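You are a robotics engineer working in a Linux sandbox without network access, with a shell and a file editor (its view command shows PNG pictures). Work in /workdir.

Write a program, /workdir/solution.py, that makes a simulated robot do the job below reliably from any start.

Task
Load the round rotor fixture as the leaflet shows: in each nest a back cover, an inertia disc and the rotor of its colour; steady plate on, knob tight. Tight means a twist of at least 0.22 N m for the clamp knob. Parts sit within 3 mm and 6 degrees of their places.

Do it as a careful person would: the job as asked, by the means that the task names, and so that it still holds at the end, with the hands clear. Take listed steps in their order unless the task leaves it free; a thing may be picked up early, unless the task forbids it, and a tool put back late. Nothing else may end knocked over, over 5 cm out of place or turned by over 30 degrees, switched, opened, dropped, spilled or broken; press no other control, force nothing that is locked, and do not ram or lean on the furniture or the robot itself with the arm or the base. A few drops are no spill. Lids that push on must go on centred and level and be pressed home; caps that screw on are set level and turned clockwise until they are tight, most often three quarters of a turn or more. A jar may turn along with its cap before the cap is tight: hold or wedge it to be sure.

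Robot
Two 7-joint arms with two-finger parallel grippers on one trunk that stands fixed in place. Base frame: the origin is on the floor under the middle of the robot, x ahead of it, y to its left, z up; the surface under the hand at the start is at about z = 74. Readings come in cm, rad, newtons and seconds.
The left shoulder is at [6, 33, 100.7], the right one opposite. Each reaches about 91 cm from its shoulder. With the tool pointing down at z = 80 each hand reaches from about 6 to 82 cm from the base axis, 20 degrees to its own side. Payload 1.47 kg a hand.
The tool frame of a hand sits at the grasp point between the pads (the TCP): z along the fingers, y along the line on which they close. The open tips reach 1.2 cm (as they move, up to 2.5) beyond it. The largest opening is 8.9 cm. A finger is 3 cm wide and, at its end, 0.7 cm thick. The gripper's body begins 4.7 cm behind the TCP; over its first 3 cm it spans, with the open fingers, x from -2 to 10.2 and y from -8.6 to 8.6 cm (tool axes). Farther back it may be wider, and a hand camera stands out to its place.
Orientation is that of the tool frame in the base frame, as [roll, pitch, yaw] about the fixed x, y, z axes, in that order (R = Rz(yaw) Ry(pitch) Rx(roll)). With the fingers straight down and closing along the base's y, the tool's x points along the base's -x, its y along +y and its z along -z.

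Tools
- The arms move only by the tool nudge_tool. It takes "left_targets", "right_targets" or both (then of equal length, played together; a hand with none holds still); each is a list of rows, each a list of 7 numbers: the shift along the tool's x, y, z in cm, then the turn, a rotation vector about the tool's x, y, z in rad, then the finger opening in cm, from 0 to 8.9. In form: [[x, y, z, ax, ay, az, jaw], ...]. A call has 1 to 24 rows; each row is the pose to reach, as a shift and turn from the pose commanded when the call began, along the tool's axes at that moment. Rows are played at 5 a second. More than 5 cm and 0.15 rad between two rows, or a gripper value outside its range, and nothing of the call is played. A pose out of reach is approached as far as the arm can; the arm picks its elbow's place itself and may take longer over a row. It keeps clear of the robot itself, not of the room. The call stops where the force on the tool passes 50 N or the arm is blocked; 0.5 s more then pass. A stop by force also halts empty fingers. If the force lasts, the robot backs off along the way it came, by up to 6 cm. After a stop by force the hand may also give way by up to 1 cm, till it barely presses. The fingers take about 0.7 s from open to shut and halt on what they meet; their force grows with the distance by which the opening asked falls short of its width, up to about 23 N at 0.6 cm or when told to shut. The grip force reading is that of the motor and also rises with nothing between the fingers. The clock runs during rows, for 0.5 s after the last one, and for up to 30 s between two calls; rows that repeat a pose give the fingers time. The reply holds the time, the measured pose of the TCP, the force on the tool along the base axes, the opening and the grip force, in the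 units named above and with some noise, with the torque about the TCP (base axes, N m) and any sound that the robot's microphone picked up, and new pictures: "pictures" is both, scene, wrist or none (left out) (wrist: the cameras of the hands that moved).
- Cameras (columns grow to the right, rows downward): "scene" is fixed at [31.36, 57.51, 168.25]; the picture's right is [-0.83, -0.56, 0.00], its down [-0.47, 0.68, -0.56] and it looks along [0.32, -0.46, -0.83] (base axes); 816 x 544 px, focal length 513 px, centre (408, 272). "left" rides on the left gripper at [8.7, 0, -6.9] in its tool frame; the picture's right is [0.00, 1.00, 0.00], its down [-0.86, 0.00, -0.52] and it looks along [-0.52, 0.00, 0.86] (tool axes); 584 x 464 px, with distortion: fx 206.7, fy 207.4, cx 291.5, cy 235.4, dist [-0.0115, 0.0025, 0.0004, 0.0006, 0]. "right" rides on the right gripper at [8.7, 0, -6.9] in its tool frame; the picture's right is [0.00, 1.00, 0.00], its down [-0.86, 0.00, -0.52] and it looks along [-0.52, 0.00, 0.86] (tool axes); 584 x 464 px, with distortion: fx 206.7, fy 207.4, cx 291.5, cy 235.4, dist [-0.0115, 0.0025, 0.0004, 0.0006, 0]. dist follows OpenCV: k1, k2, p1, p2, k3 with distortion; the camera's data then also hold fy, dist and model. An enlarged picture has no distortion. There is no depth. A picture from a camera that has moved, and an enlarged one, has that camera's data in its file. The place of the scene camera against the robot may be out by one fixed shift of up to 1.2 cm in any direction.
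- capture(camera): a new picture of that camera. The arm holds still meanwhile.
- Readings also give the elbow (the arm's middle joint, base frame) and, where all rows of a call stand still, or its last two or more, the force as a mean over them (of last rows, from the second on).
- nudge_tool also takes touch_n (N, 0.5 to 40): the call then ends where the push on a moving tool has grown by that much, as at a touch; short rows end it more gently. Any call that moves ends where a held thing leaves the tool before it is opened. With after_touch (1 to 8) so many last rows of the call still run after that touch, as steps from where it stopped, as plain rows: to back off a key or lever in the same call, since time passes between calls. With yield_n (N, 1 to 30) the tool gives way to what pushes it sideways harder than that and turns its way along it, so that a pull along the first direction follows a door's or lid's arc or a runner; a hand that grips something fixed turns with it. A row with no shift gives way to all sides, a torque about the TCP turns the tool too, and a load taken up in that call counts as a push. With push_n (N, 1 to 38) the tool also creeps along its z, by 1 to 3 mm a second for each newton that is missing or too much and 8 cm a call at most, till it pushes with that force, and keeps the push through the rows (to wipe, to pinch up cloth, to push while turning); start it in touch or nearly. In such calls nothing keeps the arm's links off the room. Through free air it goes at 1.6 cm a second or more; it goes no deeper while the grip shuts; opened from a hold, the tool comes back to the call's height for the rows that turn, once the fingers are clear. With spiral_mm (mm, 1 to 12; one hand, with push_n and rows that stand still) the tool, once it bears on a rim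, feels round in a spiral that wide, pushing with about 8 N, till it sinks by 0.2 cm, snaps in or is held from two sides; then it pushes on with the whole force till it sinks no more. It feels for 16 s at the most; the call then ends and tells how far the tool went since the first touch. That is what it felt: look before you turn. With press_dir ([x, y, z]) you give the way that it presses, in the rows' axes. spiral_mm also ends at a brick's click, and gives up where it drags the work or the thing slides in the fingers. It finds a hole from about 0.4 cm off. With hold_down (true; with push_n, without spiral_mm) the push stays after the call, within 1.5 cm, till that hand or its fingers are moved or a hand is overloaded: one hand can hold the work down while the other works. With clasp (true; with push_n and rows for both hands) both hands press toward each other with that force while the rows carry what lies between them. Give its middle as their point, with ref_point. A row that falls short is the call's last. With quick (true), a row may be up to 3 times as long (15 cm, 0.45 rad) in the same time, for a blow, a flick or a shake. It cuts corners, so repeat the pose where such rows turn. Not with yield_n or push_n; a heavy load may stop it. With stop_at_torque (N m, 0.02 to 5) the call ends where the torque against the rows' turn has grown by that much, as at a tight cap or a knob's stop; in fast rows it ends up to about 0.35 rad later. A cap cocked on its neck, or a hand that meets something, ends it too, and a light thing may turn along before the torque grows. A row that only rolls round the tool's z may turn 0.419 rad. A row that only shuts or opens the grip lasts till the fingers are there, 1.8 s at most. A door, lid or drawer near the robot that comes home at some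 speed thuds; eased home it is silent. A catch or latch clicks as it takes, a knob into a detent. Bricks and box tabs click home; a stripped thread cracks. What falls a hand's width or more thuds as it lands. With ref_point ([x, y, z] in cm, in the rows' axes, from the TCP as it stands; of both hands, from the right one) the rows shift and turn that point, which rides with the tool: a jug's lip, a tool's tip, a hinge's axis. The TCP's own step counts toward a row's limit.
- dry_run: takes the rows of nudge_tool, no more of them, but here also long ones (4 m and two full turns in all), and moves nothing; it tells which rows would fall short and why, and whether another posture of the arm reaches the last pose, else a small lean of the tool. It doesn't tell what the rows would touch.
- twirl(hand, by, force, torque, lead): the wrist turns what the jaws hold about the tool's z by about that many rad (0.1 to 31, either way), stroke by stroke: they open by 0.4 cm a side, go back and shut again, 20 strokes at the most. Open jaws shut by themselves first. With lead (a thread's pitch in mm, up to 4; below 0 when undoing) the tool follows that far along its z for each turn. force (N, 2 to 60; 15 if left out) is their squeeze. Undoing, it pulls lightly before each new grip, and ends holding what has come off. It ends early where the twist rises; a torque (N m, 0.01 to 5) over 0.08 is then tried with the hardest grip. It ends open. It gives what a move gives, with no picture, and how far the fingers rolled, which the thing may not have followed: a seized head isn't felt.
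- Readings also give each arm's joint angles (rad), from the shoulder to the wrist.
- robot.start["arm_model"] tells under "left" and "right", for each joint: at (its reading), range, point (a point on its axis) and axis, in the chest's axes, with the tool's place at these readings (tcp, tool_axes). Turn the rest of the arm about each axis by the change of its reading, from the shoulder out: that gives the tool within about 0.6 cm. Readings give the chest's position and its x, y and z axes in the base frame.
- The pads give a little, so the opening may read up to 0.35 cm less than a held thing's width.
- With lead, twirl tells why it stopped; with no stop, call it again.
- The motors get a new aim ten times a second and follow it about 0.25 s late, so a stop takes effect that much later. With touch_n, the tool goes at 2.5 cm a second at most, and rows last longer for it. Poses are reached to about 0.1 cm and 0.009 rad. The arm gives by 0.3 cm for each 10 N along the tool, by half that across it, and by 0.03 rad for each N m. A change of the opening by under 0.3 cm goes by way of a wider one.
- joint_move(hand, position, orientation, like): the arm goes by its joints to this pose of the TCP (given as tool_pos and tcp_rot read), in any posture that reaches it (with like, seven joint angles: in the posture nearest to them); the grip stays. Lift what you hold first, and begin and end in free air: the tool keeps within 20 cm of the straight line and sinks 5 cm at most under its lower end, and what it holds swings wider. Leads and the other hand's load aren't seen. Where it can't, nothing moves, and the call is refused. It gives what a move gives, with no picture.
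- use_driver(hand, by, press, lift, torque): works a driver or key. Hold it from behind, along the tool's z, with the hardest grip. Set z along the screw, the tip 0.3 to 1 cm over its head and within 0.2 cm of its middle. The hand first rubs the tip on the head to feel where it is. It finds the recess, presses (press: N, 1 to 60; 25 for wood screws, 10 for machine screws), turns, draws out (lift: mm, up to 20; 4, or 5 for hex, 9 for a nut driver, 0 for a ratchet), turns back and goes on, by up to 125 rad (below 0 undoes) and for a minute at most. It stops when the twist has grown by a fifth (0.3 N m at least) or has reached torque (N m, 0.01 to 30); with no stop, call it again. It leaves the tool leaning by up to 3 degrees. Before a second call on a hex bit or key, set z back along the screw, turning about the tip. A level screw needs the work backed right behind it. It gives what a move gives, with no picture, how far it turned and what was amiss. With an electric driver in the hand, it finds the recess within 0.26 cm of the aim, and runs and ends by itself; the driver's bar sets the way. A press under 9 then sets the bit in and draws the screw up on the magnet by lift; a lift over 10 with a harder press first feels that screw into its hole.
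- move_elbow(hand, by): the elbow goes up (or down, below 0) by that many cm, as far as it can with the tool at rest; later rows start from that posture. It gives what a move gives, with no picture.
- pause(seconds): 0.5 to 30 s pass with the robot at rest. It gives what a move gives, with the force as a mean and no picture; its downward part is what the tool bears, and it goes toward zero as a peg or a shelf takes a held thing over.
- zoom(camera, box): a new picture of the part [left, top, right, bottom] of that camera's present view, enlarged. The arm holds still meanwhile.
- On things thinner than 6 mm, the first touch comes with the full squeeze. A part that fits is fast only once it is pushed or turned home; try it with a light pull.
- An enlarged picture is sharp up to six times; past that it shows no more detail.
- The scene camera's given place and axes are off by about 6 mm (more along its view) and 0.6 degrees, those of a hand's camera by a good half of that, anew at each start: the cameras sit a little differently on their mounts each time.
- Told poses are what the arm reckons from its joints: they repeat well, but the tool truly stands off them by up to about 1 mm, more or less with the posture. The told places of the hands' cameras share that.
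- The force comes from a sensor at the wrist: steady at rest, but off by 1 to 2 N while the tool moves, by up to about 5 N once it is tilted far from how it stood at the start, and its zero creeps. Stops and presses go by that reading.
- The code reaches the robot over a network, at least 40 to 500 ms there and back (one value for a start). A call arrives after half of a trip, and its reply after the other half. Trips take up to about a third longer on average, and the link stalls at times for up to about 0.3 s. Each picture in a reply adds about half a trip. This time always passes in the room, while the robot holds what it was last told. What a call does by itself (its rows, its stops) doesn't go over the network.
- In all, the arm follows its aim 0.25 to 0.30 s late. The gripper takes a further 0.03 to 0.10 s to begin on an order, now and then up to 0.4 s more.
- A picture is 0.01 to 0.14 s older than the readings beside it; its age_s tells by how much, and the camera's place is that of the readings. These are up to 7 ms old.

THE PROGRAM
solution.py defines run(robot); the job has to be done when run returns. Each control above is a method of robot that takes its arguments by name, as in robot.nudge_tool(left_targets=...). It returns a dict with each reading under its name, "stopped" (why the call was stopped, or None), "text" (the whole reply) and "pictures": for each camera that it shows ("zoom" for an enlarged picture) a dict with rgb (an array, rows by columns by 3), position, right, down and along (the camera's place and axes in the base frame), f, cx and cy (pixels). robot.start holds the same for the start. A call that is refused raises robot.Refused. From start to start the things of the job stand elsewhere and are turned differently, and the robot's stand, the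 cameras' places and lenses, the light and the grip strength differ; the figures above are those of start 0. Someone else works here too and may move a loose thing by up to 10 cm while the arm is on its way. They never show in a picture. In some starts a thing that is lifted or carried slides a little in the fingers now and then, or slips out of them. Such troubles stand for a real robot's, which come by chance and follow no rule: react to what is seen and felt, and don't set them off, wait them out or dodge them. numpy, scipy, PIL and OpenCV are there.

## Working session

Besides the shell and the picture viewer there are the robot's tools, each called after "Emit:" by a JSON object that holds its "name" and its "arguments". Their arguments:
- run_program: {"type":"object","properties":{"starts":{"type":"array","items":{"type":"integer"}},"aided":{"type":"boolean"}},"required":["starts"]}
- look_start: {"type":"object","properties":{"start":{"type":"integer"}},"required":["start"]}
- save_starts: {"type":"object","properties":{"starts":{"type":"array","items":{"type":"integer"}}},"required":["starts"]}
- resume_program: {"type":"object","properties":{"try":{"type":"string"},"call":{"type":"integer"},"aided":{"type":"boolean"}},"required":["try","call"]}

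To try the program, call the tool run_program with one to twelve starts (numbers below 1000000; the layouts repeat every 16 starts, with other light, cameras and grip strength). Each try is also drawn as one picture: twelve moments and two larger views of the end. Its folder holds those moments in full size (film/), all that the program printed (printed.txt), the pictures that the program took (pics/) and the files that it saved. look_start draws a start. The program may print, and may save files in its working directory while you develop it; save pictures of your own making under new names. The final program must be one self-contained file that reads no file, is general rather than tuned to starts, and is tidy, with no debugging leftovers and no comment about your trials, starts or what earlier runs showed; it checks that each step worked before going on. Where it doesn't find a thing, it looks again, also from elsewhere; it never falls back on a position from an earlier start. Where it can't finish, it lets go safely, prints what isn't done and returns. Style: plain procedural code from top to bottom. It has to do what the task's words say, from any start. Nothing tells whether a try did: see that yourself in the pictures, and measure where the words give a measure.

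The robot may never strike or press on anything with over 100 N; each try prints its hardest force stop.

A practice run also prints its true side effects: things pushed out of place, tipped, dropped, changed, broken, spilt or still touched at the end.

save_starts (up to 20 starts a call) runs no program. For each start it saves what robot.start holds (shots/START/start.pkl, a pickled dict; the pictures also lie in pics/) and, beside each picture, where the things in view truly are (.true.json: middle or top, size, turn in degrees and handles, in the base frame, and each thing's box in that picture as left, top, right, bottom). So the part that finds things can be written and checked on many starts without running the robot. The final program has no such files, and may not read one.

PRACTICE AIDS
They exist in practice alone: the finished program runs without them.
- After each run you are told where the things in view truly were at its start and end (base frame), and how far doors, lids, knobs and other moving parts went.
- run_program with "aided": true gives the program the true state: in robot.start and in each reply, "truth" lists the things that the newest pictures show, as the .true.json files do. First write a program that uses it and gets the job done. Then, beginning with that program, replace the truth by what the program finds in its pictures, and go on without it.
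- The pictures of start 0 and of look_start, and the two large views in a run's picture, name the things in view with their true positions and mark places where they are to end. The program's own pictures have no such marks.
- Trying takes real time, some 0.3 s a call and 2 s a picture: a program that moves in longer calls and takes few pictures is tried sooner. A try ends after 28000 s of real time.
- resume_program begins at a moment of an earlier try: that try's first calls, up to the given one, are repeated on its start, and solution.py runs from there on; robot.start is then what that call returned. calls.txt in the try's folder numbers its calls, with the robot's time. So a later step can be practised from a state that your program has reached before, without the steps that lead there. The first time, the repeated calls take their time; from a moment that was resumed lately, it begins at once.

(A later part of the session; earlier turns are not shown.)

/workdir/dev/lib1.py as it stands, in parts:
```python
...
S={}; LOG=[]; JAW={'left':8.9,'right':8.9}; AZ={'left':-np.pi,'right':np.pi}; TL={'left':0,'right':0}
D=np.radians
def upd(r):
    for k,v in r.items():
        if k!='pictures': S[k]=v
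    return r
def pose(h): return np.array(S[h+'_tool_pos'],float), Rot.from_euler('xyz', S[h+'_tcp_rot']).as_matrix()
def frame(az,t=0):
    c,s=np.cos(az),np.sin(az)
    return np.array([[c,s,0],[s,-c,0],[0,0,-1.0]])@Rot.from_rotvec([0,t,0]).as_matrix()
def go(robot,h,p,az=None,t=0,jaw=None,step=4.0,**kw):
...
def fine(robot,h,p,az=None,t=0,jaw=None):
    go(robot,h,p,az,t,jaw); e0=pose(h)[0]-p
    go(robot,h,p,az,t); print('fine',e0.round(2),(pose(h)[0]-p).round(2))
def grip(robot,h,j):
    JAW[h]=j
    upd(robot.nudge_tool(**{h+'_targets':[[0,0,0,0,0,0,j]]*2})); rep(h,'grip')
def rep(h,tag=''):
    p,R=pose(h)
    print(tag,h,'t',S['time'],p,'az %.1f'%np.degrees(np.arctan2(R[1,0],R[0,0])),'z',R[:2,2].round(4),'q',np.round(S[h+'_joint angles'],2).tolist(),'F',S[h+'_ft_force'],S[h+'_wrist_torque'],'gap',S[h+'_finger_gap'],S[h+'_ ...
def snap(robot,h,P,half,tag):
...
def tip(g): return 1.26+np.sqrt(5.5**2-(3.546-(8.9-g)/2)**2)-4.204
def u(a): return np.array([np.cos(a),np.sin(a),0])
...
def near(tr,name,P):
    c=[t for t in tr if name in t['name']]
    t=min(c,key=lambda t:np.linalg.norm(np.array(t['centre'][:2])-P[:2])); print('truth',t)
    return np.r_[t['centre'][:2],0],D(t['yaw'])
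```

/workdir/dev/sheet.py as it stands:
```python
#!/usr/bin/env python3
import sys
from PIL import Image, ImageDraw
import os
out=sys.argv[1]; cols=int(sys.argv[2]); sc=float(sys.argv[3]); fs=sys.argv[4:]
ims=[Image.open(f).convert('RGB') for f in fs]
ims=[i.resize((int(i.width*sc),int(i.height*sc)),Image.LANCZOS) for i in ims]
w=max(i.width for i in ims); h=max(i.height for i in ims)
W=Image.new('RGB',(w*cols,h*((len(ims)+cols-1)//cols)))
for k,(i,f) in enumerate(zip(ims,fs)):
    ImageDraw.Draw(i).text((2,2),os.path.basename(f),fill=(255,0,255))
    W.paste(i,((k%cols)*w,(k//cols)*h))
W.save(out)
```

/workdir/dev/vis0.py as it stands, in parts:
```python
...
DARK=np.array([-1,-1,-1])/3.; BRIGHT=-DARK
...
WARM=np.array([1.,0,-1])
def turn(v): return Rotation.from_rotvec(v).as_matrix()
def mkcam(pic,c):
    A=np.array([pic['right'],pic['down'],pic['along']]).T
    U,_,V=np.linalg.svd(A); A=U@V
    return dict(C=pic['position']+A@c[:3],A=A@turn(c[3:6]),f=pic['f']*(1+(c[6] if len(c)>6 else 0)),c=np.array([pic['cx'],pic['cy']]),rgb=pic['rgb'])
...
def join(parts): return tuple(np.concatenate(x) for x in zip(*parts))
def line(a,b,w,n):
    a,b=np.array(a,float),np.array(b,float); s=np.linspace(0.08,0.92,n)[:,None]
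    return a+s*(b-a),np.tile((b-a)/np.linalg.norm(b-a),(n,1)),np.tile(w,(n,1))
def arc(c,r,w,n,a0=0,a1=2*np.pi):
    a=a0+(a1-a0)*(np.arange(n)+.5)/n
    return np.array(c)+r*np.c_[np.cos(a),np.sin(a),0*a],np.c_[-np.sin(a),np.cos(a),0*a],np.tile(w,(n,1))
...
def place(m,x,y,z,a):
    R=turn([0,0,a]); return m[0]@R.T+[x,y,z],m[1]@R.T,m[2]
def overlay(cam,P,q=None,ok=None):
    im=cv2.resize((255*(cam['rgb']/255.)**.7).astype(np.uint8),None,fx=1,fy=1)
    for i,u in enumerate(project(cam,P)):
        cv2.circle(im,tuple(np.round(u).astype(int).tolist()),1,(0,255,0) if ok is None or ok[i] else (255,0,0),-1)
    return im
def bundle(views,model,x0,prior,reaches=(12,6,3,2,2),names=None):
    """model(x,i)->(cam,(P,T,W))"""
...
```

```bash
cd /workdir/runs/006_start0 && grep -v Trace printed.txt | cut -c1-200 | sed 's/ q \[[^]]*\]//' | head -66; fs=$(ls pics/*zoom.png); python3 ../../dev/sheet.py /tmp/a.png 4 0.75 $(echo "$fs" | sed -n '1,4p;7,8p;11,18p')
```

```text
STOP stopped in row 11 (left hand): the force on the tool changed by as muc
touch left t 27.2 [43.01  0.51 76.55] az -179.8 z [ 0.002  -0.0076] F [-0.1, 0.0, 0.6] [0.04, 0.01, 0.01] gap 1.04 0.1
STOP stopped in row 14 (left hand): the force on the tool changed by as muc
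touch left t 35.9 [50.95  0.41 79.19] az -179.6 z [-0.004   0.0006] F [-0.3, 0.0, 0.7] [0.02, -0.03, 0.01] gap 0.99 0.0
truth {'name': 'small back cover', 'centre': [66.7, 22.5, 74.9], 'size': [5.7, 5.7, 1.8], 'yaw': -89.0, 'tilt': 0, 'foot_top_z': [74.0, 75.8]}
fine [-0.14 -0.06 -0.17] [0.03 0.02 0.09]
grip left t 50.1 [67.12 22.49 77.02] az 1.3 z [ 0.     -0.0016] F [0.2, -0.3, 0.0] [-0.07, 0.0, 0.02] gap 5.73 19.4
lift left t 51.9 [66.69 22.59 95.86] az 0.8 z [-0.001  -0.0006] F [-0.3, -0.3, -2.3] [0.03, -0.04, 0.01] gap 5.73 19.4
fine [-0.07 -0.09  0.02] [ 0.    0.11 -0.09]
over left t 56.3 [65.41  0.63 80.41] az 0.2 z [0.002  0.0006] F [0.1, -0.2, -1.3] [0.02, 0.02, 0.01] gap 5.73 19.7
STOP stopped in row 9 (left hand): the force on the tool changed by as much
seat left t 58.9 [65.49  0.5  79.62] az 0.1 z [0.004  0.0006] F [0.0, 0.0, -0.3] [0.01, -0.05, 0.0] gap 5.73 19.2
grip left t 60.2 [65.43  0.55 79.62] az 0.1 z [-0.004  -0.0056] F [0.1, 0.0, -0.2] [0.0, 0.01, 0.0] gap 6.68 0.2
truth {'name': 'small back cover', 'centre': [65.1, 0.5, 77.5], 'size': [5.7, 5.7, 1.8], 'yaw': -90.0, 'tilt': 0, 'foot_top_z': [76.6, 78.4]}
truth {'name': 'small back cover', 'centre': [55.7, 33.1, 74.9], 'size': [5.7, 5.7, 1.8], 'yaw': -116.0, 'tilt': 0, 'foot_top_z': [74.0, 75.8]}
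fine [0.02 0.05 0.04] [-0.01  0.04  0.04]
grip left t 72.0 [56.1  32.84 76.97] az -26.0 z [0.0016 0.0032] F [1.0, -0.8, 2.1] [0.05, -0.06, 0.0] gap 5.73 20.0
lift left t 74.0 [55.66 33.2  95.89] az -26.0 z [-0.0011  0.0023] F [-0.5, -0.2, -1.3] [0.04, -0.08, 0.01] gap 5.73 20.5
fine [ 0.01 -0.03 -0.01] [-0.04 -0.   -0.  ]
over left t 81.0 [54.87  6.58 80.5 ] az 119.9 z [-0.0014 -0.0008] F [-0.2, -0.2, -1.8] [0.04, -0.03, 0.01] gap 5.73 20.7
STOP stopped in row 10 (left hand): the force on the tool changed by as muc
seat left t 83.9 [54.95  6.54 79.55] az 119.9 z [-0.0009 -0.0017] F [-0.3, -0.1, 0.3] [-0.03, -0.02, 0.0] gap 5.73 20.4
grip left t 85.2 [54.9   6.66 79.56] az 119.9 z [-0.0009 -0.0017] F [-0.5, 0.1, -0.2] [-0.02, -0.08, 0.01] gap 6.68 0.1
truth {'name': 'small back cover', 'centre': [55.2, 6.2, 77.5], 'size': [5.7, 5.7, 1.8], 'yaw': 30.0, 'tilt': 0, 'foot_top_z': [76.6, 78.4]}
truth {'name': 'small back cover', 'centre': [60.7, 43.3, 74.9], 'size': [5.7, 5.7, 1.8], 'yaw': -56.0, 'tilt': 0, 'foot_top_z': [74.0, 75.8]}
fine [-0.   -0.04 -0.01] [ 0.09  0.03 -0.  ]
grip left t 99.9 [61.12 43.55 76.89] az 33.9 z [ 0.0062 -0.0002] F [0.2, -0.2, -0.3] [-0.01, -0.04, 0.0] gap 5.73 20.6
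lift left t 101.8 [60.72 43.15 95.97] az 34.3 z [-0.007   0.0032] F [0.2, -0.2, -1.6] [0.02, 0.03, -0.01] gap 5.73 20.7
fine [ 0.06 -0.15  0.15] [-0.04  0.1  -0.21]
over left t 109.1 [54.87 -5.44 80.29] az -120.0 z [-0.0005  0.0003] F [-0.3, -0.5, -1.1] [0.08, -0.03, 0.0] gap 5.73 20.6
STOP stopped in row 9 (left hand): the force on the tool changed by as much
seat left t 111.8 [54.95 -5.56 79.5 ] az -120.1 z [-0.0005 -0.002 ] F [0.0, -0.8, 0.6] [-0.04, -0.05, -0.07] gap 5.73 20.9
grip left t 113.0 [54.8  -5.55 79.51] az -120.1 z [-0.0005 -0.002 ] F [-0.1, -0.2, 0.1] [0.04, -0.02, 0.0] gap 6.68 0.2
truth {'name': 'small back cover', 'centre': [55.2, -5.1, 77.5], 'size': [5.7, 5.7, 1.8], 'yaw': 150.0, 'tilt': 0, 'foot_top_z': [76.6, 78.4]}
truth {'name': 'small inertia disc', 'centre': [59.3, 18.4, 74.7], 'size': [4.2, 4.2, 1.4], 'yaw': -73.0, 'tilt': 0, 'foot_top_z': [74.0, 75.4]}
fine [-0.1  -0.03  0.05] [-0.01  0.03  0.05]
grip left t 128.2 [59.34 18.35 76.8 ] az 0.0 z [0.007  0.0016] F [0.8, -1.1, 1.6] [0.01, -0.01, 0.0] gap 4.2 19.7
lift left t 130.2 [59.32 18.47 95.88] az -0.1 z [-0.007   0.0016] F [-0.2, -0.4, -1.4] [0.07, -0.03, 0.0] gap 4.2 19.4
STOP stopped in row 4 (left hand): the force on the tool changed by as much
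grip left t 140.9 [59.29 18.5  76.69] az 0.0 z [-0.003   0.0016] F [-0.2, 0.2, 0.1] [-0.02, -0.04, 0.0] gap 6.03 0.1
fine [-0.01 -0.01  0.05] [ 0.01  0.01 -0.08]
grip left t 143.9 [59.32 18.41 77.16] az 0.0 z [-0.004   0.0016] F [-0.4, 0.1, 1.5] [0.05, -0.04, 0.02] gap 4.2 18.0
fine [0.04 0.02 0.04] [0.03 0.   0.07]
over left t 150.0 [65.04  0.52 81.99] az 0.0 z [0.002  0.0006] F [-0.4, -0.6, -1.1] [0.09, -0.06, 0.01] gap 4.2 18.1
STOP stopped in row 9 (left hand): the force on the tool changed by as much
seat left t 152.7 [65.06  0.49 81.28] az 0.0 z [0.002  0.0006] F [0.5, -0.4, 0.7] [0.04, -0.03, 0.01] gap 4.2 18.5
grip left t 153.9 [64.93  0.52 81.31] az 0.0 z [0.002  0.0006] F [-0.1, -0.4, 0.1] [0.06, -0.01, 0.0] gap 5.24 0.0
truth {'name': 'small inertia disc', 'centre': [64.9, 0.5, 78.8], 'size': [4.2, 4.2, 1.4], 'yaw': -72.0, 'tilt': 6, 'foot_top_z': [77.8, 79.8]}
truth {'name': 'small inertia disc', 'centre': [33.9, 33.3, 74.7], 'size': [4.2, 4.2, 1.4], 'yaw': 99.0, 'tilt': 0, 'foot_top_z': [74.0, 75.4]}
fine [-0.02  0.01 -0.01] [-0.02  0.   -0.03]
grip left t 167.9 [33.9  33.32 76.71] az 0.0 z [-0.002  -0.0036] F [0.0, -0.2, -0.2] [0.04, -0.02, 0.01] gap 4.16 22.6
STOP stopped in row 5 (left hand): the held thing left the tool; the comman
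lift left t 170.2 [33.79 33.24 96.04] az 0.3 z [0.005  0.0056] F [-0.5, -0.2, 0.0] [0.03, -0.09, 0.01] gap 3.23 0.1
STOP stopped in row 16 (left hand): the force on the tool changed by as muc
grip left t 177.3 [33.96 33.3  77.88] az 0.4 z [-0.      0.0004] F [-0.2, -0.4, -0.2] [0.07, -0.04, 0.01] gap 5.96 0.1
fine [-0.02 -0.06  0.03] [ 0.01  0.09 -0.07]
grip left t 180.3 [33.92 33.39 77.06] az -0.1 z [ 0.001  -0.0004] F [0.4, 0.3, 0.3] [0.01, -0.03, 0.02] gap 4.16 19.8
STOP stopped in row 13 (left hand): the held thing left the tool; the comma
  File "<frozen runpy>", line 203, in _run_module_as_main
  File "<frozen runpy>", line 88, in _run_code
  File "solution.py", line 89, in run
    go(robot,h,N+Z*96,a); fine(robot,h,N+Z*(78.2+0.7+0.6+tip(4.2)),a); rep(h,'over')
                          ~~~~^^^^^^^^^^^^^^^^^^^^^^^^^^^^^^^^^^^^^^^
  File "solution.py", line 27, in fine
```

View /tmp/a.png

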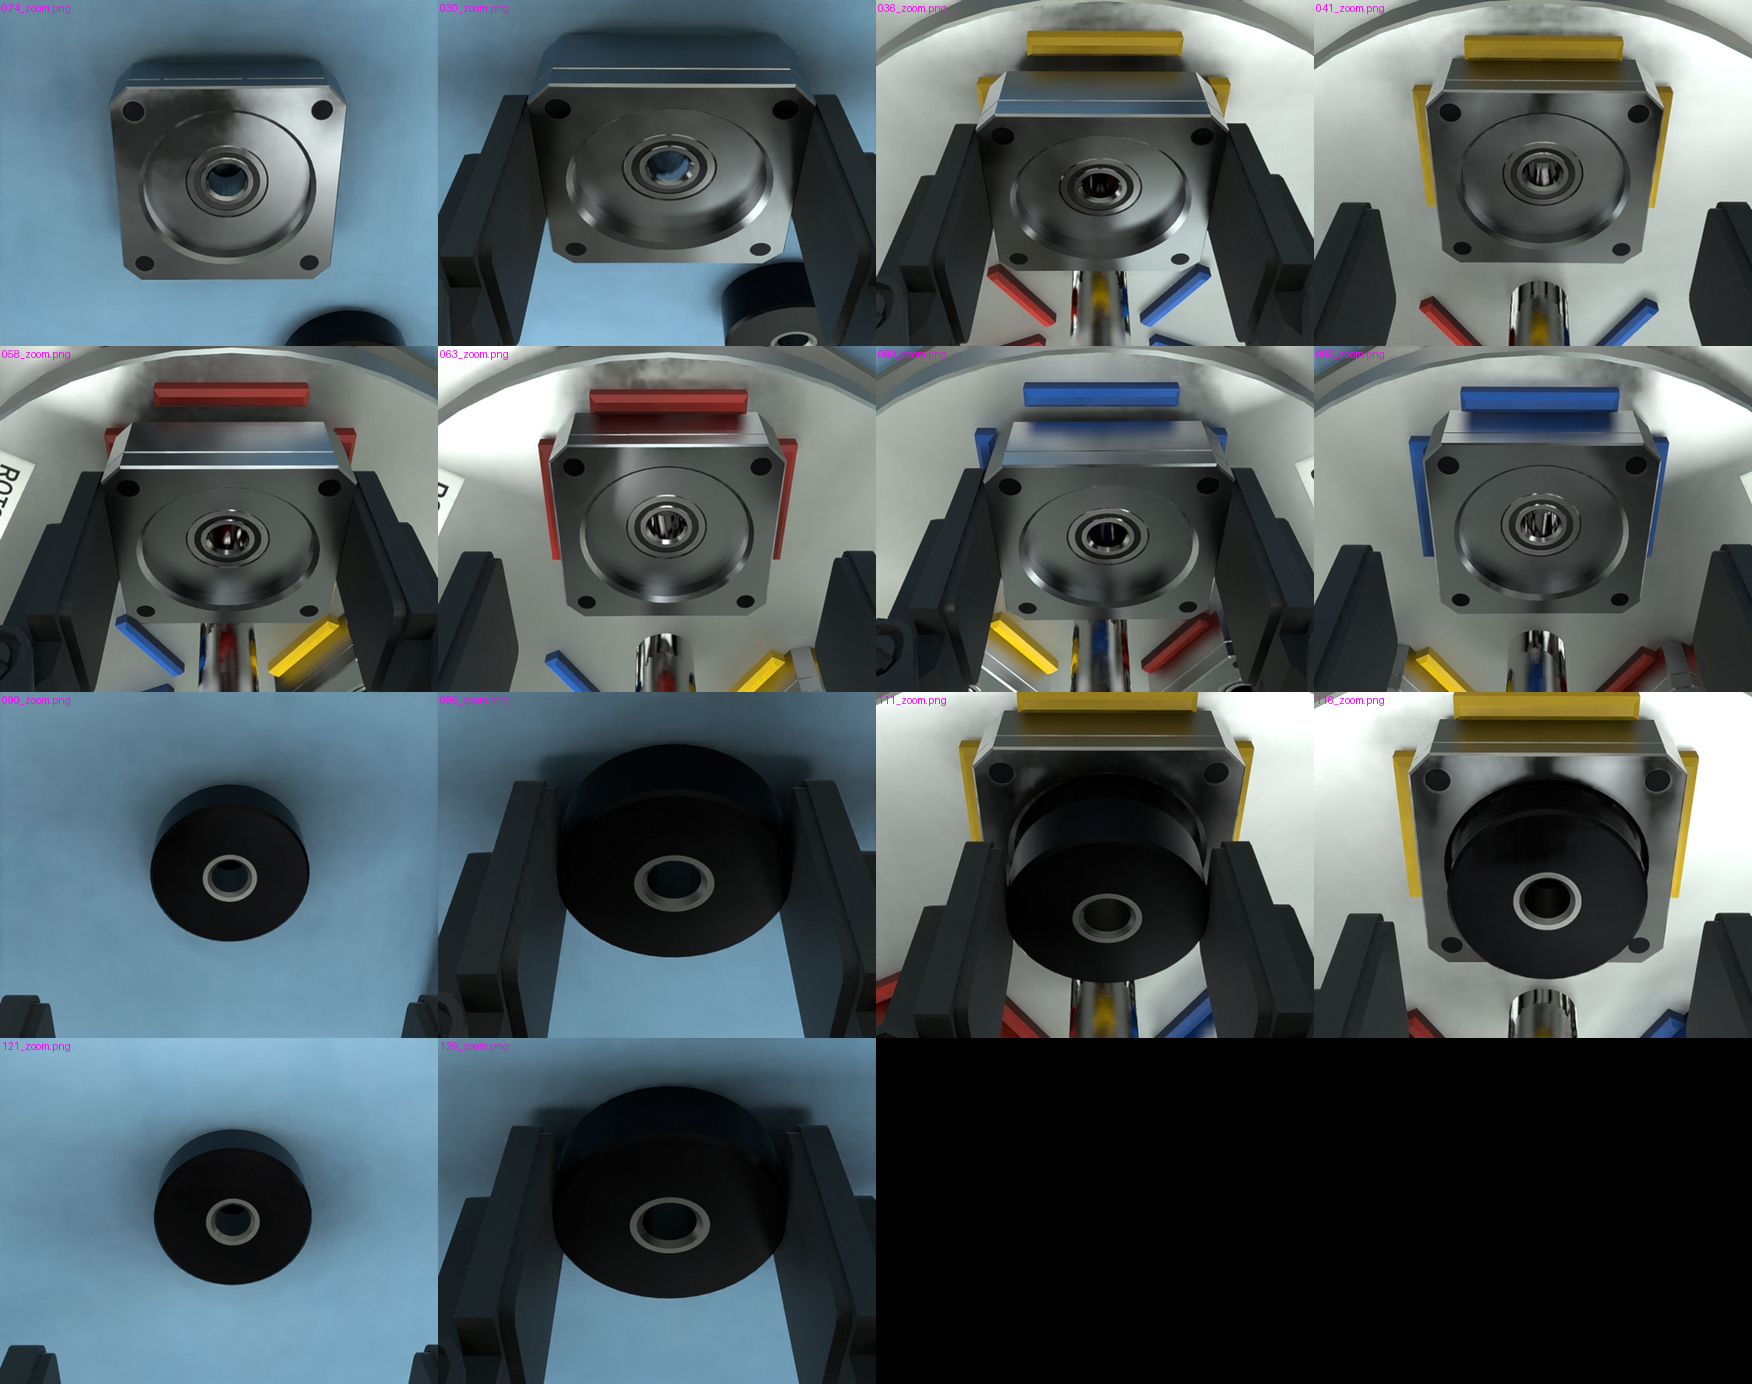

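```bash
cd /workdir && cat > dev/meas4.py <<'EOF'
import sys; sys.path.insert(0,'dev')
from vis0 import *
np.set_printoptions(precision=4,suppress=True,linewidth=150)
L=pickle.load(open('runs/004_start0/log.pkl','rb')); L6=pickle.load(open('runs/006_start0/log.pkl','rb'))
CAL=np.load('/tmp/cal1.npy')
print([(i,e['tag']) for i,e in enumerate(L6)])
def run(V,shape,s0,poses,name,sp=.3):
    nv=len(V); ns=len(s0)
    def model(x,i):
        cam=mkcam(V[i]['pic'],CAL[0 if V[i]['h']=='left' else 1]); p=x[ns+4*i:ns+4*i+4]
        eye=turn([0,0,-p[3]])@(cam['C']-p[:3])
        return cam,place(shape(eye,x[:ns]),*p)
    x,obs=bundle(range(nv),model,np.r_[s0,np.ravel(poses)],np.r_[np.ones(ns)*sp,[1,1,.01,.1]*nv],(16,10,6,3,2,2))
    print(name,x[:ns]); print(x[ns:].reshape(-1,4)-poses)
    ims=[]
    for i in range(min(nv,4)):
        cam,m=model(x,i); ims.append(overlay(cam,m[0],None,obs[i][2])[:460])
    return np.hstack(ims)
def cover(eye,s):
    a,r,half,rb,zb,r2,r3=s
    p=[arc([i*a,j*a,0],r,DARK,14) for i in (-1,1) for j in (-1,1)]
    for k in range(4):
        R=turn([0,0,k*np.pi/2])
        if (R.T@eye)[0]<half: p.append(line(R@[half,-2.2,0],R@[half,2.2,0],WARM,12))
    p+=[arc([0,0,-zb],r2,DARK,20),arc([0,0,-zb],r3,BRIGHT,20)]
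    return join(p)
def disc(eye,s):
    r1,r2,R,ch=s; a=np.arctan2(eye[1],eye[0])
    return join([arc([0,0,0],r1,BRIGHT,40),arc([0,0,0],r2,DARK,20,a-1.2,a+1.2),arc([0,0,-ch],R,DARK,30,a+1.7,a+4.6)]+([arc([0,0,-1.4+ch],R,DARK,20,a-1.1,a+1.1)] if np.hypot(*eye[:2])>4 else []))
if __name__=='__main__':
    V=[L[i] for i in (11,10,12,13,14)]+[L6[i] for i in (4,5,0,1)]
    poses=np.array([[55.7,33.1,75.8,np.radians(-116)]]*7+[[66.7,22.5,75.8,np.radians(-89)]]*2)
    a=run(V,cover,[2.28,.26,2.85,1,.6,.83,.68],poses,'cover')
    V=[L[i] for i in (15,16,17,18,19)]+[L6[i] for i in (16,17,12,13)]
    poses=np.array([[33.9,33.3,75.4,0]]*7+[[59.3,18.4,75.4,0]]*2)
    b=run(V,disc,[.72,.59,2.1,.05],poses,'disc')
    cv2.imwrite('/tmp/a.png',np.vstack([a,b])[...,::-1])
EOF
python3 dev/meas4.py
```

```text
[(0, 'cover_pre'), (1, 'cover_grip'), (2, 'cover_over'), (3, 'cover_set'), (4, 'cover_pre'), (5, 'cover_grip'), (6, 'cover_over'), (7, 'cover_set'), (8, 'cover_pre'), (9, 'cover_grip'), (10, 'cover_over'), (11, 'cover_set'), (12, 'disc_pre'), (13, 'disc_grip'), (14, 'disc_over'), (15, 'disc_set'), (16, 'disc_pre'), (17, 'disc_grip')]
median |r| px 0.16 inl 0.95
cover [2.2317 0.2531 2.7824 1.     0.5151 0.8661 0.6866]
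[[-0.216  -0.0066 -0.0062  0.008 ]
 [-0.1036 -0.0093  0.0081  0.0078]
 [-0.1413 -0.0615 -0.0128  0.0078]
 [-0.108   0.0107  0.0073  0.0068]
 [-0.0672 -0.0933 -0.0057  0.0069]
 [-0.0884 -0.0906 -0.0003  0.0068]
 [-0.1245 -0.0853 -0.0171  0.0056]
 [-0.0308 -0.0809  0.0202 -0.0093]
 [-0.0598 -0.0357 -0.0054  0.0015]]
median |r| px 0.113 inl 0.98
disc [0.7056 0.5784 2.0847 0.095 ]
[[-0.1401 -0.1203 -0.0024 -0.0422]
 [-0.0944 -0.125  -0.0098 -0.0071]
 [-0.1238 -0.0942  0.0101 -0.0553]
 [-0.0907 -0.0102  0.0096 -0.0169]
 [-0.1803 -0.01    0.0103 -0.0052]
 [-0.0847 -0.1217 -0.0054 -0.0288]
 [-0.0851 -0.0021 -0.0254  0.033 ]
 [-0.1403 -0.0241  0.003  -0.0225]
 [-0.1341 -0.0498  0.0038 -0.0302]]
```

```bash
cd /workdir && sed -n '58,70p' runs/006_start0/calls.txt; cat >> dev/lib1.py <<'EOF'
def sync():
    for h,s in (('left',1),('right',-1)):
        p,R=pose(h); az=np.arctan2(R[1,1],R[0,1])+np.pi/2
        est=s*S[h+'_joint angles'][6]+np.arctan2(p[1]-33*s,p[0]-6)
        AZ[h]=az+2*np.pi*np.round((est-az)/2/np.pi); TL[h]=np.arcsin(R[2,0]); JAW[h]=S[h+'_finger_gap'] if S[h+'_finger_force']<5 else 0
def spiral(robot,h,mm,push):
    r=upd(robot.nudge_tool(**{h+'_targets':[[0,0,0,0,0,0,JAW[h]]]*3},push_n=push,spiral_mm=mm))
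    print('SPIRAL',r['stopped'],'|',r['text'].split('chest axes')[1].split('\n',1)[1:]); rep(h,'spiral')
def fetch(robot,h,name,P,z,jaw,az=0):
    for k in range(5):
        go(robot,h,P+Z*92,az,jaw=jaw)
        P,y=near(snap(robot,h,P+Z*75,14,name+'_pre'),name,P)
        go(robot,h,P+Z*(z+3)); fine(robot,h,P+Z*z); grip(robot,h,0)
        if not go(robot,h,P+Z*86,step=2)['stopped']: return P
EOF
cat dev/lib1.py - > solution.py <<'EOF'
def run(robot):
    upd(robot.start); sync(); h='left'
    F=np.array([58.41,0.52,0]); go(robot,h,pose(h)[0]*[1,1,0]+Z*96)
    discs=[(59.3,18.4),(33.9,33.3),(73.4,-2.6)]
    for k,a in enumerate((0,D(120),D(-120))):
        P=np.r_[discs[k],0]
        if k==2:
            t=D(20); y=D(-28); R=frame(y,t); G=P+Z*(74.1+1.5*np.sin(t))-R[:,2]*tip(4.2)
            go(robot,h,P+Z*96-[3,0,0],y,t,jaw=6); go(robot,h,G+Z*4,y,t); fine(robot,h,G,y,t); grip(robot,h,0);  snap(robot,h,P+Z*75.4,4,'disc_grip')
            go(robot,h,G+Z*6,y,t,step=2); G2=G+[-3,16,0]; go(robot,h,G2+Z*6,y,t); P=P+[-3,16,0]
            G2=G+[-12,24,0]; P=np.r_[discs[k],0]+[-12,24,0]; go(robot,h,G2+Z*6,y,t)
            go(robot,h,G2+Z*1,y,t); go(robot,h,G2-Z*1,y,t,step=0.15,touch_n=4); rep(h,'seat'); grip(robot,h,6.0); go(robot,h,P+Z*84,y,0)
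        P=fetch(robot,h,'disc',P,74.6+tip(4.2),6.0)
        N=F+6.6*u(a); go(robot,h,P+Z*96)
        go(robot,h,N+Z*96,a); go(robot,h,N+Z*85); C,_=near(snap(robot,h,N+Z*79,5,'disc_over'),'cover',N)
        N=C+[0.13*u(a),-0.13*u(a),0.13*u(a+np.pi/2)][k]
        fine(robot,h,N+Z*(78.4+0.6+0.3+tip(4.2)),a); rep(h,'over')
        snap(robot,h,N+Z*79,5,'disc_over')
        spiral(robot,h,3,8); snap(robot,h,N+Z*79,5,'disc_in')
        grip(robot,h,5.2); go(robot,h,N+Z*84); near(snap(robot,h,N+Z*78.5,5,'disc_set'),'disc',N)
        go(robot,h,N+Z*96)
    go(robot,h,[40,35,105],0)
    h='right'
    for name,P,a in (('yellow',(65.3,-22.3),0),('red',(64.9,-34.3),D(120)),('blue',(65.1,-28.3),D(-120))):
        P=np.r_[P,0]
        go(robot,h,P+Z*96,0,jaw=3.5)
        P,_=near(snap(robot,h,P+Z*84,8,'rotor_pre'),name,P)
        go(robot,h,P+Z*91); fine(robot,h,P+Z*87); grip(robot,h,0); snap(robot,h,P+Z*81,7,'rotor_grip')
        go(robot,h,P+Z*91,step=0.5); rep(h,'lift'); go(robot,h,P+Z*104 if name!='yellow' else P+Z*96)
        snap(robot,h,pose(h)[0]-Z*6,7,'rotor_air')
        N=F+6.6*u(a); az=a/1.0
        if name=='yellow': go(robot,h,N+Z*96,az)
        else: go(robot,h,N+Z*104,az)
        N,_=near(snap(robot,h,N+Z*82,7,'rotor_over'),'disc',N)
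        fine(robot,h,N+Z*92.2,az); rep(h,'over')
        snap(robot,h,N+Z*82,7,'rotor_over')
        spiral(robot,h,3,8)
        grip(robot,h,3.0); go(robot,h,N+Z*96); near(snap(robot,h,N+Z*84,8,'rotor_set'),name,N)
        go(robot,h,N+Z*98)
    P=np.array([50.9,-20.8,0])
    go(robot,h,P+Z*98,0,jaw=5.0); go(robot,h,P+Z*85)
    snap(robot,h,P+Z*75,10,'plate_pre')
EOF
```

```text
58 100.1 s zoom
59 101.8 s nudge_tool
60 106.7 s nudge_tool
61 108.1 s nudge_tool
62 109.1 s nudge_tool
63 109.2 s zoom
64 111.8 s nudge_tool
65 113.0 s nudge_tool
66 114.7 s nudge_tool
67 114.8 s zoom
68 117.2 s nudge_tool
69 121.3 s nudge_tool
70 122.5 s nudge_tool
```

Emit:
{"name": "resume_program", "arguments": {"try": "006_start0", "call": 68, "aided": true}}

```text
start 0: the program ran to its end; ended at 391 s after 139 calls; force stops 0; side effects: none; picture: runs/007_start0/film.png
truly, at the start (base frame, cm): small back cover middle [66.7, 22.5, 74.9], turned -89.0 degrees; small inertia disc middle [73.4, -2.6, 74.7], turned -49.0 degrees; red banded short rotor middle [64.9, -34.3, 80.8], turned -92.0 degrees; small back cover middle [55.7, 33.1, 74.9], turned -116.0 degrees; small inertia disc middle [59.3, 18.4, 74.7], turned -73.0 degrees; yellow banded short rotor middle [65.3, -22.3, 80.8], turned -92.0 degrees; small back cover middle [60.7, 43.3, 74.9], turned -56.0 degrees; small inertia disc middle [33.9, 33.3, 74.7], turned 99.0 degrees; blue banded short rotor middle [65.1, -28.3, 80.8], turned -92.0 degrees; steady plate middle [50.9, -20.8, 75.1], turned 14.0 degrees; clamp knob middle [77.3, -27.2, 75.2], turned -112.0 degrees
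truly, at the end (base frame, cm): small back cover middle [65.1, 0.5, 77.5], turned -90.0 degrees; small inertia disc middle [55.2, -5.1, 78.6], turned -169.0 degrees; red banded short rotor middle [55.3, 6.2, 83.2], turned 43.0 degrees; small back cover middle [55.3, 6.2, 77.5], turned 30.0 degrees; small inertia disc middle [65.1, 0.4, 78.6], turned -67.0 degrees; yellow banded short rotor middle [65.1, 0.4, 83.2], turned -81.0 degrees; small back cover middle [55.2, -5.1, 77.5], turned 150.0 degrees; small inertia disc middle [55.3, 6.3, 78.6], turned -140.0 degrees; blue banded short rotor middle [55.2, -5.1, 83.2], turned 161.0 degrees; steady plate middle [50.9, -20.8, 75.1], turned 14.0 degrees; clamp knob middle [77.3, -27.2, 75.2], turned -112.0 degrees; short rotor holder middle [65.1, -28.3, 75.4], turned -92.0 degrees
.23, 0.51, -0.31, 1.66, 0.18, 1.0, -0.13] F [0.2, 0.1, -0.2] [0.09, 0.01, 0.01] gap 1.2 22.2
lift right t 310.6 [ 64.85 -34.32  91.07] az 0.1 z [ 0.     -0.0016] q [0.24, 0.46, -0.31, 1.61, 0.15, 1.09, -0.12] F [0.3, -0.5, -2.7] [0.07, 0.06, 0.0] gap 1.2 22.8
truth {'name': 'small inertia disc', 'centre': [55.3, 6.3, 78.6], 'size': [4.2, 4.2, 1.4], 'yaw': -141.0, 'tilt': 0, 'foot_top_z': [77.9, 79.3]}
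fine [-0.04 -0.06  0.1 ] [ 0.   -0.02 -0.07]
over right t 319.0 [55.3   6.28 92.13] az 120.2 z [-0.0012  0.0028] q [0.57, 0.6, 0.14, 1.35, -0.08, 1.2, -1.38] F [0.3, -0.5, -2.7] [0.07, 0.04, 0.01] gap 1.2 22.7
SPIRAL None | []
spiral right t 338.1 [55.55  6.32 89.22] az 119.8 z [-0.0083  0.0033] q [0.55, 0.63, 0.16, 1.38, -0.1, 1.14, -1.37] F [-3.4, -1.3, 5.4] [-0.01, 0.48, 0.01] gap 1.2 23.0
grip right t 339.7 [55.6   6.32 89.23] az 119.8 z [-0.0099  0.0001] q [0.55, 0.64, 0.16, 1.37, -0.1, 1.15, -1.37] F [0.1, -0.5, -0.6] [0.06, 0.02, 0.01] gap 3.04 0.0
truth {'name': 'red banded short rotor', 'centre': [55.3, 6.2, 83.2], 'size': [2.9, 2.9, 12.5], 'yaw': 43.0, 'tilt': 0, 'foot_top_z': [77.0, 89.5]}
truth {'name': 'blue banded short rotor', 'centre': [65.1, -28.3, 80.8], 'size': [2.9, 2.9, 12.5], 'yaw': -92.0, 'tilt': 0, 'foot_top_z': [74.6, 87.1]}
fine [0.   0.03 0.09] [ 0.07 -0.05 -0.08]
grip right t 351.3 [ 65.19 -28.34  86.96] az 0.0 z [-0.003   0.0036] q [0.3, 0.52, -0.27, 1.63, 0.16, 1.01, -0.02] F [0.3, -0.1, -0.3] [0.07, 0.02, 0.01] gap 1.2 23.2
lift right t 354.0 [ 65.04 -28.32  90.95] az -0.1 z [ 0.001  -0.0056] q [0.31, 0.47, -0.28, 1.6, 0.14, 1.09, -0.0] F [0.1, -0.6, -3.4] [0.09, 0.02, 0.0] gap 1.2 22.6
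truth {'name': 'small inertia disc', 'centre': [55.1, -5.1, 78.6], 'size': [4.2, 4.2, 1.4], 'yaw': -169.0, 'tilt': 0, 'foot_top_z': [77.9, 79.3]}
fine [-0.01 -0.05 -0.16] [-0.02  0.05  0.11]
over right t 362.4 [55.08 -5.05 92.31] az -119.7 z [ 0.0041 -0.    ] q [0.86, 0.38, -0.4, 1.71, 0.16, 1.08, 2.5] F [0.4, -0.4, -3.5] [0.05, 0.05, 0.0] gap 1.2 23.3
SPIRAL None | []
spiral right t 381.7 [55.38 -4.93 89.18] az -120.9 z [-0.0033  0.0054] q [0.84, 0.42, -0.38, 1.74, 0.18, 1.02, 2.5] F [-1.8, -0.2, 4.4] [0.13, 0.11, 0.03] gap 1.16 22.7
grip right t 383.4 [55.36 -4.96 89.19] az -120.9 z [-0.0033  0.0054] q [0.84, 0.42, -0.38, 1.74, 0.18, 1.02, 2.5] F [0.1, -0.4, -0.3] [0.06, 0.02, 0.01] gap 3.04 0.0
truth {'name': 'blue banded short rotor', 'centre': [55.2, -5.1, 83.2], 'size': [2.9, 2.9, 12.5], 'yaw': 161.0, 'tilt': 0, 'foot_top_z': [77.0, 89.5]}
```

```bash
cd /workdir/runs/007_start0 && grep -v '^fine\|^grip' printed.txt | cut -c1-200 | sed 's/ q \[[^]]*\]//; s/.size.: \[[^]]*\], //' | head -44; fs=$(ls pics/*zoom.png); echo $fs | wc -w;  python3 ../../dev/sheet.py /tmp/a.png 4 0.75 $(echo "$fs" | tail -19 | sed -n '1,6p;11,12p;16,19p')
```

```text
truth {'name': 'small inertia disc', 'centre': [59.3, 18.4, 74.7], 'yaw': -73.0, 'tilt': 0, 'foot_top_z': [74.0, 75.4]}
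truth {'name': 'small back cover', 'centre': [65.1, 0.5, 77.5], 'yaw': -90.0, 'tilt': 0, 'foot_top_z': [76.6, 78.4]}
over left t 136.6 [65.18  0.5  81.54] az 0.3 z [-0.004   0.0076] F [-0.3, -0.3, -1.0] [0.06, -0.05, 0.01] gap 4.2 22.2
SPIRAL None | []
spiral left t 154.5 [65.11  0.47 80.87] az 2.4 z [ 0.0021 -0.0015] F [-2.6, -0.6, 7.6] [0.12, 0.06, -0.01] gap 4.16 23.0
truth {'name': 'small inertia disc', 'centre': [65.1, 0.5, 78.6], 'yaw': -67.0, 'tilt': 0, 'foot_top_z': [77.9, 79.3]}
truth {'name': 'small inertia disc', 'centre': [33.9, 33.3, 74.7], 'yaw': 99.0, 'tilt': 0, 'foot_top_z': [74.0, 75.4]}
truth {'name': 'small back cover', 'centre': [55.2, 6.2, 77.5], 'yaw': 30.0, 'tilt': 0, 'foot_top_z': [76.6, 78.4]}
over left t 180.1 [55.35  6.04 81.73] az 119.8 z [-0.0015  0.0014] F [-0.7, 0.8, -0.5] [0.03, -0.04, 0.02] gap 4.16 22.8
SPIRAL stopped in row 3 (left hand): it sank and bears again, or is held from two sides; the commanded pose is now the measured one | ['stopped in row 3 (left hand): it sank and bears again, or is hel
spiral left t 193.7 [55.41  6.   80.9 ] az 120.4 z [-0.0082  0.0068] F [0.1, -0.3, -1.9] [0.04, 0.0, 0.0] gap 4.16 23.0
truth {'name': 'small inertia disc', 'centre': [55.3, 6.3, 78.6], 'yaw': -141.0, 'tilt': 0, 'foot_top_z': [77.9, 79.3]}
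STOP stopped in row 10 (left hand): the force on the tool changed by as muc
seat left t 221.2 [60.65 21.75 76.83] az -28.1 z [ 0.3041 -0.1604] F [-0.7, 0.8, 0.6] [-0.08, -0.09, -0.02] gap 4.16 22.1
truth {'name': 'small inertia disc', 'centre': [61.4, 21.4, 74.7], 'yaw': -49.0, 'tilt': 0, 'foot_top_z': [74.0, 75.4]}
truth {'name': 'small back cover', 'centre': [55.2, -5.1, 77.5], 'yaw': 150.0, 'tilt': 0, 'foot_top_z': [76.6, 78.4]}
over left t 242.7 [55.45 -5.16 81.8 ] az -119.9 z [-0.0041  0.0001] F [-0.1, 0.0, -1.5] [0.0, -0.02, 0.0] gap 4.16 22.9
SPIRAL stopped in row 3 (left hand): it sank and bears again, or is held from two sides; the commanded pose is now the measured one | ['stopped in row 3 (left hand): it sank and bears again, or is hel
spiral left t 251.4 [55.14 -5.03 80.9 ] az -119.1 z [ 0.0086 -0.0105] F [0.7, -0.9, -0.1] [-0.05, -0.02, 0.0] gap 4.16 22.8
truth {'name': 'small inertia disc', 'centre': [55.1, -5.1, 78.6], 'yaw': -169.0, 'tilt': 0, 'foot_top_z': [77.9, 79.3]}
truth {'name': 'yellow banded short rotor', 'centre': [65.3, -22.3, 80.8], 'yaw': -92.0, 'tilt': 0, 'foot_top_z': [74.6, 87.1]}
lift right t 270.8 [ 65.29 -22.37  91.04] az 0.1 z [ 0.005  -0.0016] F [-0.1, -0.4, -2.9] [0.04, -0.01, 0.0] gap 1.2 23.3
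truth {'name': 'small inertia disc', 'centre': [65.1, 0.5, 78.6], 'yaw': -67.0, 'tilt': 0, 'foot_top_z': [77.9, 79.3]}
over right t 276.7 [65.09  0.41 91.86] az 0.1 z [-0.005   0.0036] F [0.3, -0.2, -2.8] [0.03, 0.04, 0.0] gap 1.2 22.8
SPIRAL None | []
spiral right t 295.8 [65.16  0.21 89.03] az -0.6 z [0.0021 0.0126] F [-0.3, 1.1, 4.5] [0.25, 0.07, 0.01] gap 1.2 22.9
truth {'name': 'yellow banded short rotor', 'centre': [65.1, 0.4, 83.2], 'yaw': -81.0, 'tilt': 0, 'foot_top_z': [77.0, 89.5]}
truth {'name': 'red banded short rotor', 'centre': [64.9, -34.3, 80.8], 'yaw': -92.0, 'tilt': 0, 'foot_top_z': [74.6, 87.1]}
lift right t 310.6 [ 64.85 -34.32  91.07] az 0.1 z [ 0.     -0.0016] F [0.3, -0.5, -2.7] [0.07, 0.06, 0.0] gap 1.2 22.8
truth {'name': 'small inertia disc', 'centre': [55.3, 6.3, 78.6], 'yaw': -141.0, 'tilt': 0, 'foot_top_z': [77.9, 79.3]}
over right t 319.0 [55.3   6.28 92.13] az 120.2 z [-0.0012  0.0028] F [0.3, -0.5, -2.7] [0.07, 0.04, 0.01] gap 1.2 22.7
SPIRAL None | []
spiral right t 338.1 [55.55  6.32 89.22] az 119.8 z [-0.0083  0.0033] F [-3.4, -1.3, 5.4] [-0.01, 0.48, 0.01] gap 1.2 23.0
truth {'name': 'red banded short rotor', 'centre': [55.3, 6.2, 83.2], 'yaw': 43.0, 'tilt': 0, 'foot_top_z': [77.0, 89.5]}
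truth {'name': 'blue banded short rotor', 'centre': [65.1, -28.3, 80.8], 'yaw': -92.0, 'tilt': 0, 'foot_top_z': [74.6, 87.1]}
lift right t 354.0 [ 65.04 -28.32  90.95] az -0.1 z [ 0.001  -0.0056] F [0.1, -0.6, -3.4] [0.09, 0.02, 0.0] gap 1.2 22.6
truth {'name': 'small inertia disc', 'centre': [55.1, -5.1, 78.6], 'yaw': -169.0, 'tilt': 0, 'foot_top_z': [77.9, 79.3]}
over right t 362.4 [55.08 -5.05 92.31] az -119.7 z [ 0.0041 -0.    ] F [0.4, -0.4, -3.5] [0.05, 0.05, 0.0] gap 1.2 23.3
SPIRAL None | []
spiral right t 381.7 [55.38 -4.93 89.18] az -120.9 z [-0.0033  0.0054] F [-1.8, -0.2, 4.4] [0.13, 0.11, 0.03] gap 1.16 22.7
truth {'name': 'blue banded short rotor', 'centre': [55.2, -5.1, 83.2], 'yaw': 161.0, 'tilt': 0, 'foot_top_z': [77.0, 89.5]}
35
```

View /tmp/a.png

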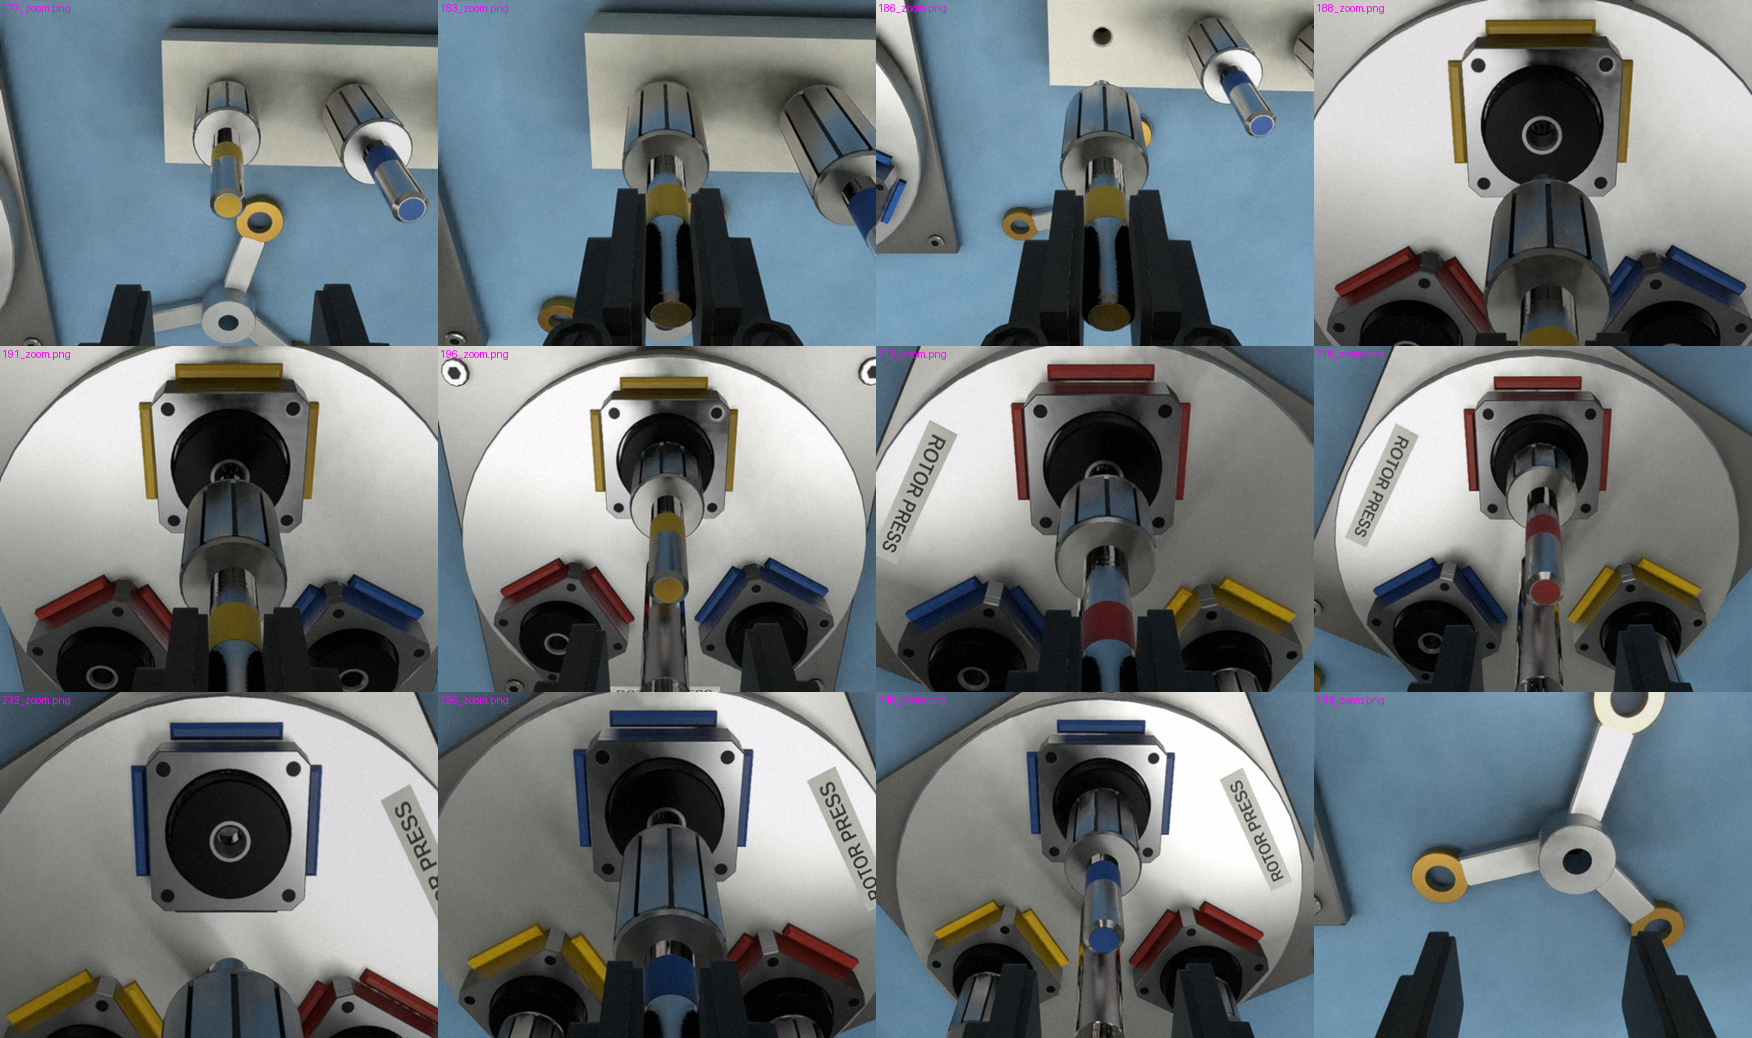

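```bash
cd /workdir && cat > dev/meas5.py <<'EOF'
import sys; sys.path.insert(0,'dev')
from meas4 import *
L7=pickle.load(open('runs/007_start0/log.pkl','rb'))
print([(i,e['tag']) for i,e in enumerate(L7)][15:])
def plate(eye,s):
    Rn,ro,ri,h,H,rb,rh=s; p=[]
    for k in range(3):
        b=k*2*np.pi/3; c=np.array([Rn*np.cos(b),Rn*np.sin(b),h]); a=np.arctan2(eye[1]-c[1],eye[0]-c[0])
        p+=[arc(c,ro,BRIGHT*0.5+WARM,24,b-2.3,b+2.3),arc(c,ri,DARK*.5-WARM,12,a-1.2,a+1.2)]
    p+=[arc([0,0,H],rb,DARK,24)]
    return join(p)
def knob(eye,s):
    ro,ri=s; a=np.arange(17)*np.pi/8; r=np.where(np.arange(17)%2,ri,ro); V=np.c_[r*np.cos(a),r*np.sin(a),0*a]; p=[]
    for A,B in zip(V[:-1],V[1:]):
        if np.cross(B-A,[0,0,1])@(eye-A)<0 and A[:2]@eye[:2]<0: p.append(line(A,B,DARK,5))
    return join(p)
def knobf(eye,s):
    ro,ri=s; a=np.arange(17)*np.pi/8; r=np.where(np.arange(17)%2,ri,ro); V=np.c_[r*np.cos(a),r*np.sin(a),0*a]
    return join([line(A,B,DARK,5) for A,B in zip(V[:-1],V[1:]) if A[0]+B[0]>-1.2])
V=[L[i] for i in (24,27,28,29,25,26)]+[L7[-1]]
a=run(V,plate,[6.6,1.37,.72,.9,2.2,.6,1.6],np.array([[51.17,-22.49,74,np.radians(104)]]*7),'plate')
V=[L[34],L[35]]
b=run(V,knobf,[1.85,1.58],np.array([[77.3,-27.2,76.4,np.radians(-112)]]*2),'knob')
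def rotor(col):
    def f(eye,s):
        rt,zb1,zb0,rs,rc=s; a=np.arctan2(eye[1],eye[0]); n=np.array([-np.sin(a),np.cos(a),0]); w=TINT[col]
        p=[arc([0,0,0],rt,w,20),arc([0,0,-zb0],rs,w,10,a-1,a+1),arc([0,0,-zb1],rs,-w,10,a-1,a+1)]
        p+=[line(rs*n-[0,0,zb0],rs*n-[0,0,zb1],w,6),line(-rs*n-[0,0,zb1],-rs*n-[0,0,zb0],w,6)]
        return join(p)
    return f
V=[L[31],L[30],L[33]]+[e for e in L7 if e['tag']=='rotor_pre'][:1]
c=run(V,rotor('yellow'),[.42,2.8,4.2,.6,1.43],np.array([[65.3,-22.3,87.1,0]]*4),'rotor')
cv2.imwrite('/tmp/a.png',np.hstack([a[:,584*2:584*3],b[:,:584],c[:,:584]])[...,::-1])
EOF
python3 dev/meas5.py; tail -3 runs/007_start0/calls.txt
```

```text
[(0, 'cover_pre'), (1, 'cover_grip'), (2, 'cover_over'), (3, 'cover_set'), (4, 'cover_pre'), (5, 'cover_grip'), (6, 'cover_over'), (7, 'cover_set'), (8, 'cover_pre'), (9, 'cover_grip'), (10, 'cover_over'), (11, 'cover_set'), (12, 'disc_pre'), (13, 'disc_grip'), (14, 'disc_over'), (15, 'disc_set'), (16, 'disc_pre'), (17, 'disc_grip')]
[(15, 'disc_set'), (16, 'rotor_pre'), (17, 'rotor_grip'), (18, 'rotor_air'), (19, 'rotor_over'), (20, 'rotor_over'), (21, 'rotor_set'), (22, 'rotor_pre'), (23, 'rotor_grip'), (24, 'rotor_air'), (25, 'rotor_over'), (26, 'rotor_over'), (27, 'rotor_set'), (28, 'rotor_pre'), (29, 'rotor_grip'), (30, 'rotor_air'), (31, 'rotor_over'), (32, 'rotor_over'), (33, 'rotor_set'), (34, 'plate_pre')]
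median |r| px 0.094 inl 1.0
plate [6.5848 1.372  0.7096 0.7573 2.1999 0.6285 1.6   ]
[[ 0.0004  0.1121 -0.0125 -0.0007]
 [ 0.0458  0.0996  0.0179 -0.0015]
 [ 0.004   0.0611  0.0177 -0.0014]
 [ 0.0227  0.1076 -0.0104 -0.0014]
 [ 0.0339  0.1359 -0.0023 -0.001 ]
 [ 0.0501  0.1006 -0.0013 -0.0011]
 [ 0.0336  0.0995 -0.0093 -0.0011]]
median |r| px 0.247 inl 0.83
knob [1.9359 1.6363]
[[-0.1084  0.0782  0.0005  0.0055]
 [-0.081   0.1084 -0.0005  0.0026]]
median |r| px 0.163 inl 0.88
rotor [0.4033 2.7094 4.1098 0.6025 1.43  ]
[[-0.0578  0.074   0.0027 -0.    ]
 [ 0.2432  0.0585  0.0148  0.    ]
 [-0.1554  0.0778 -0.0008 -0.0005]
 [-0.1167  0.0877 -0.0025 -0.    ]]
205 389.7 s nudge_tool
206 391.2 s nudge_tool
207 391.4 s zoom
```

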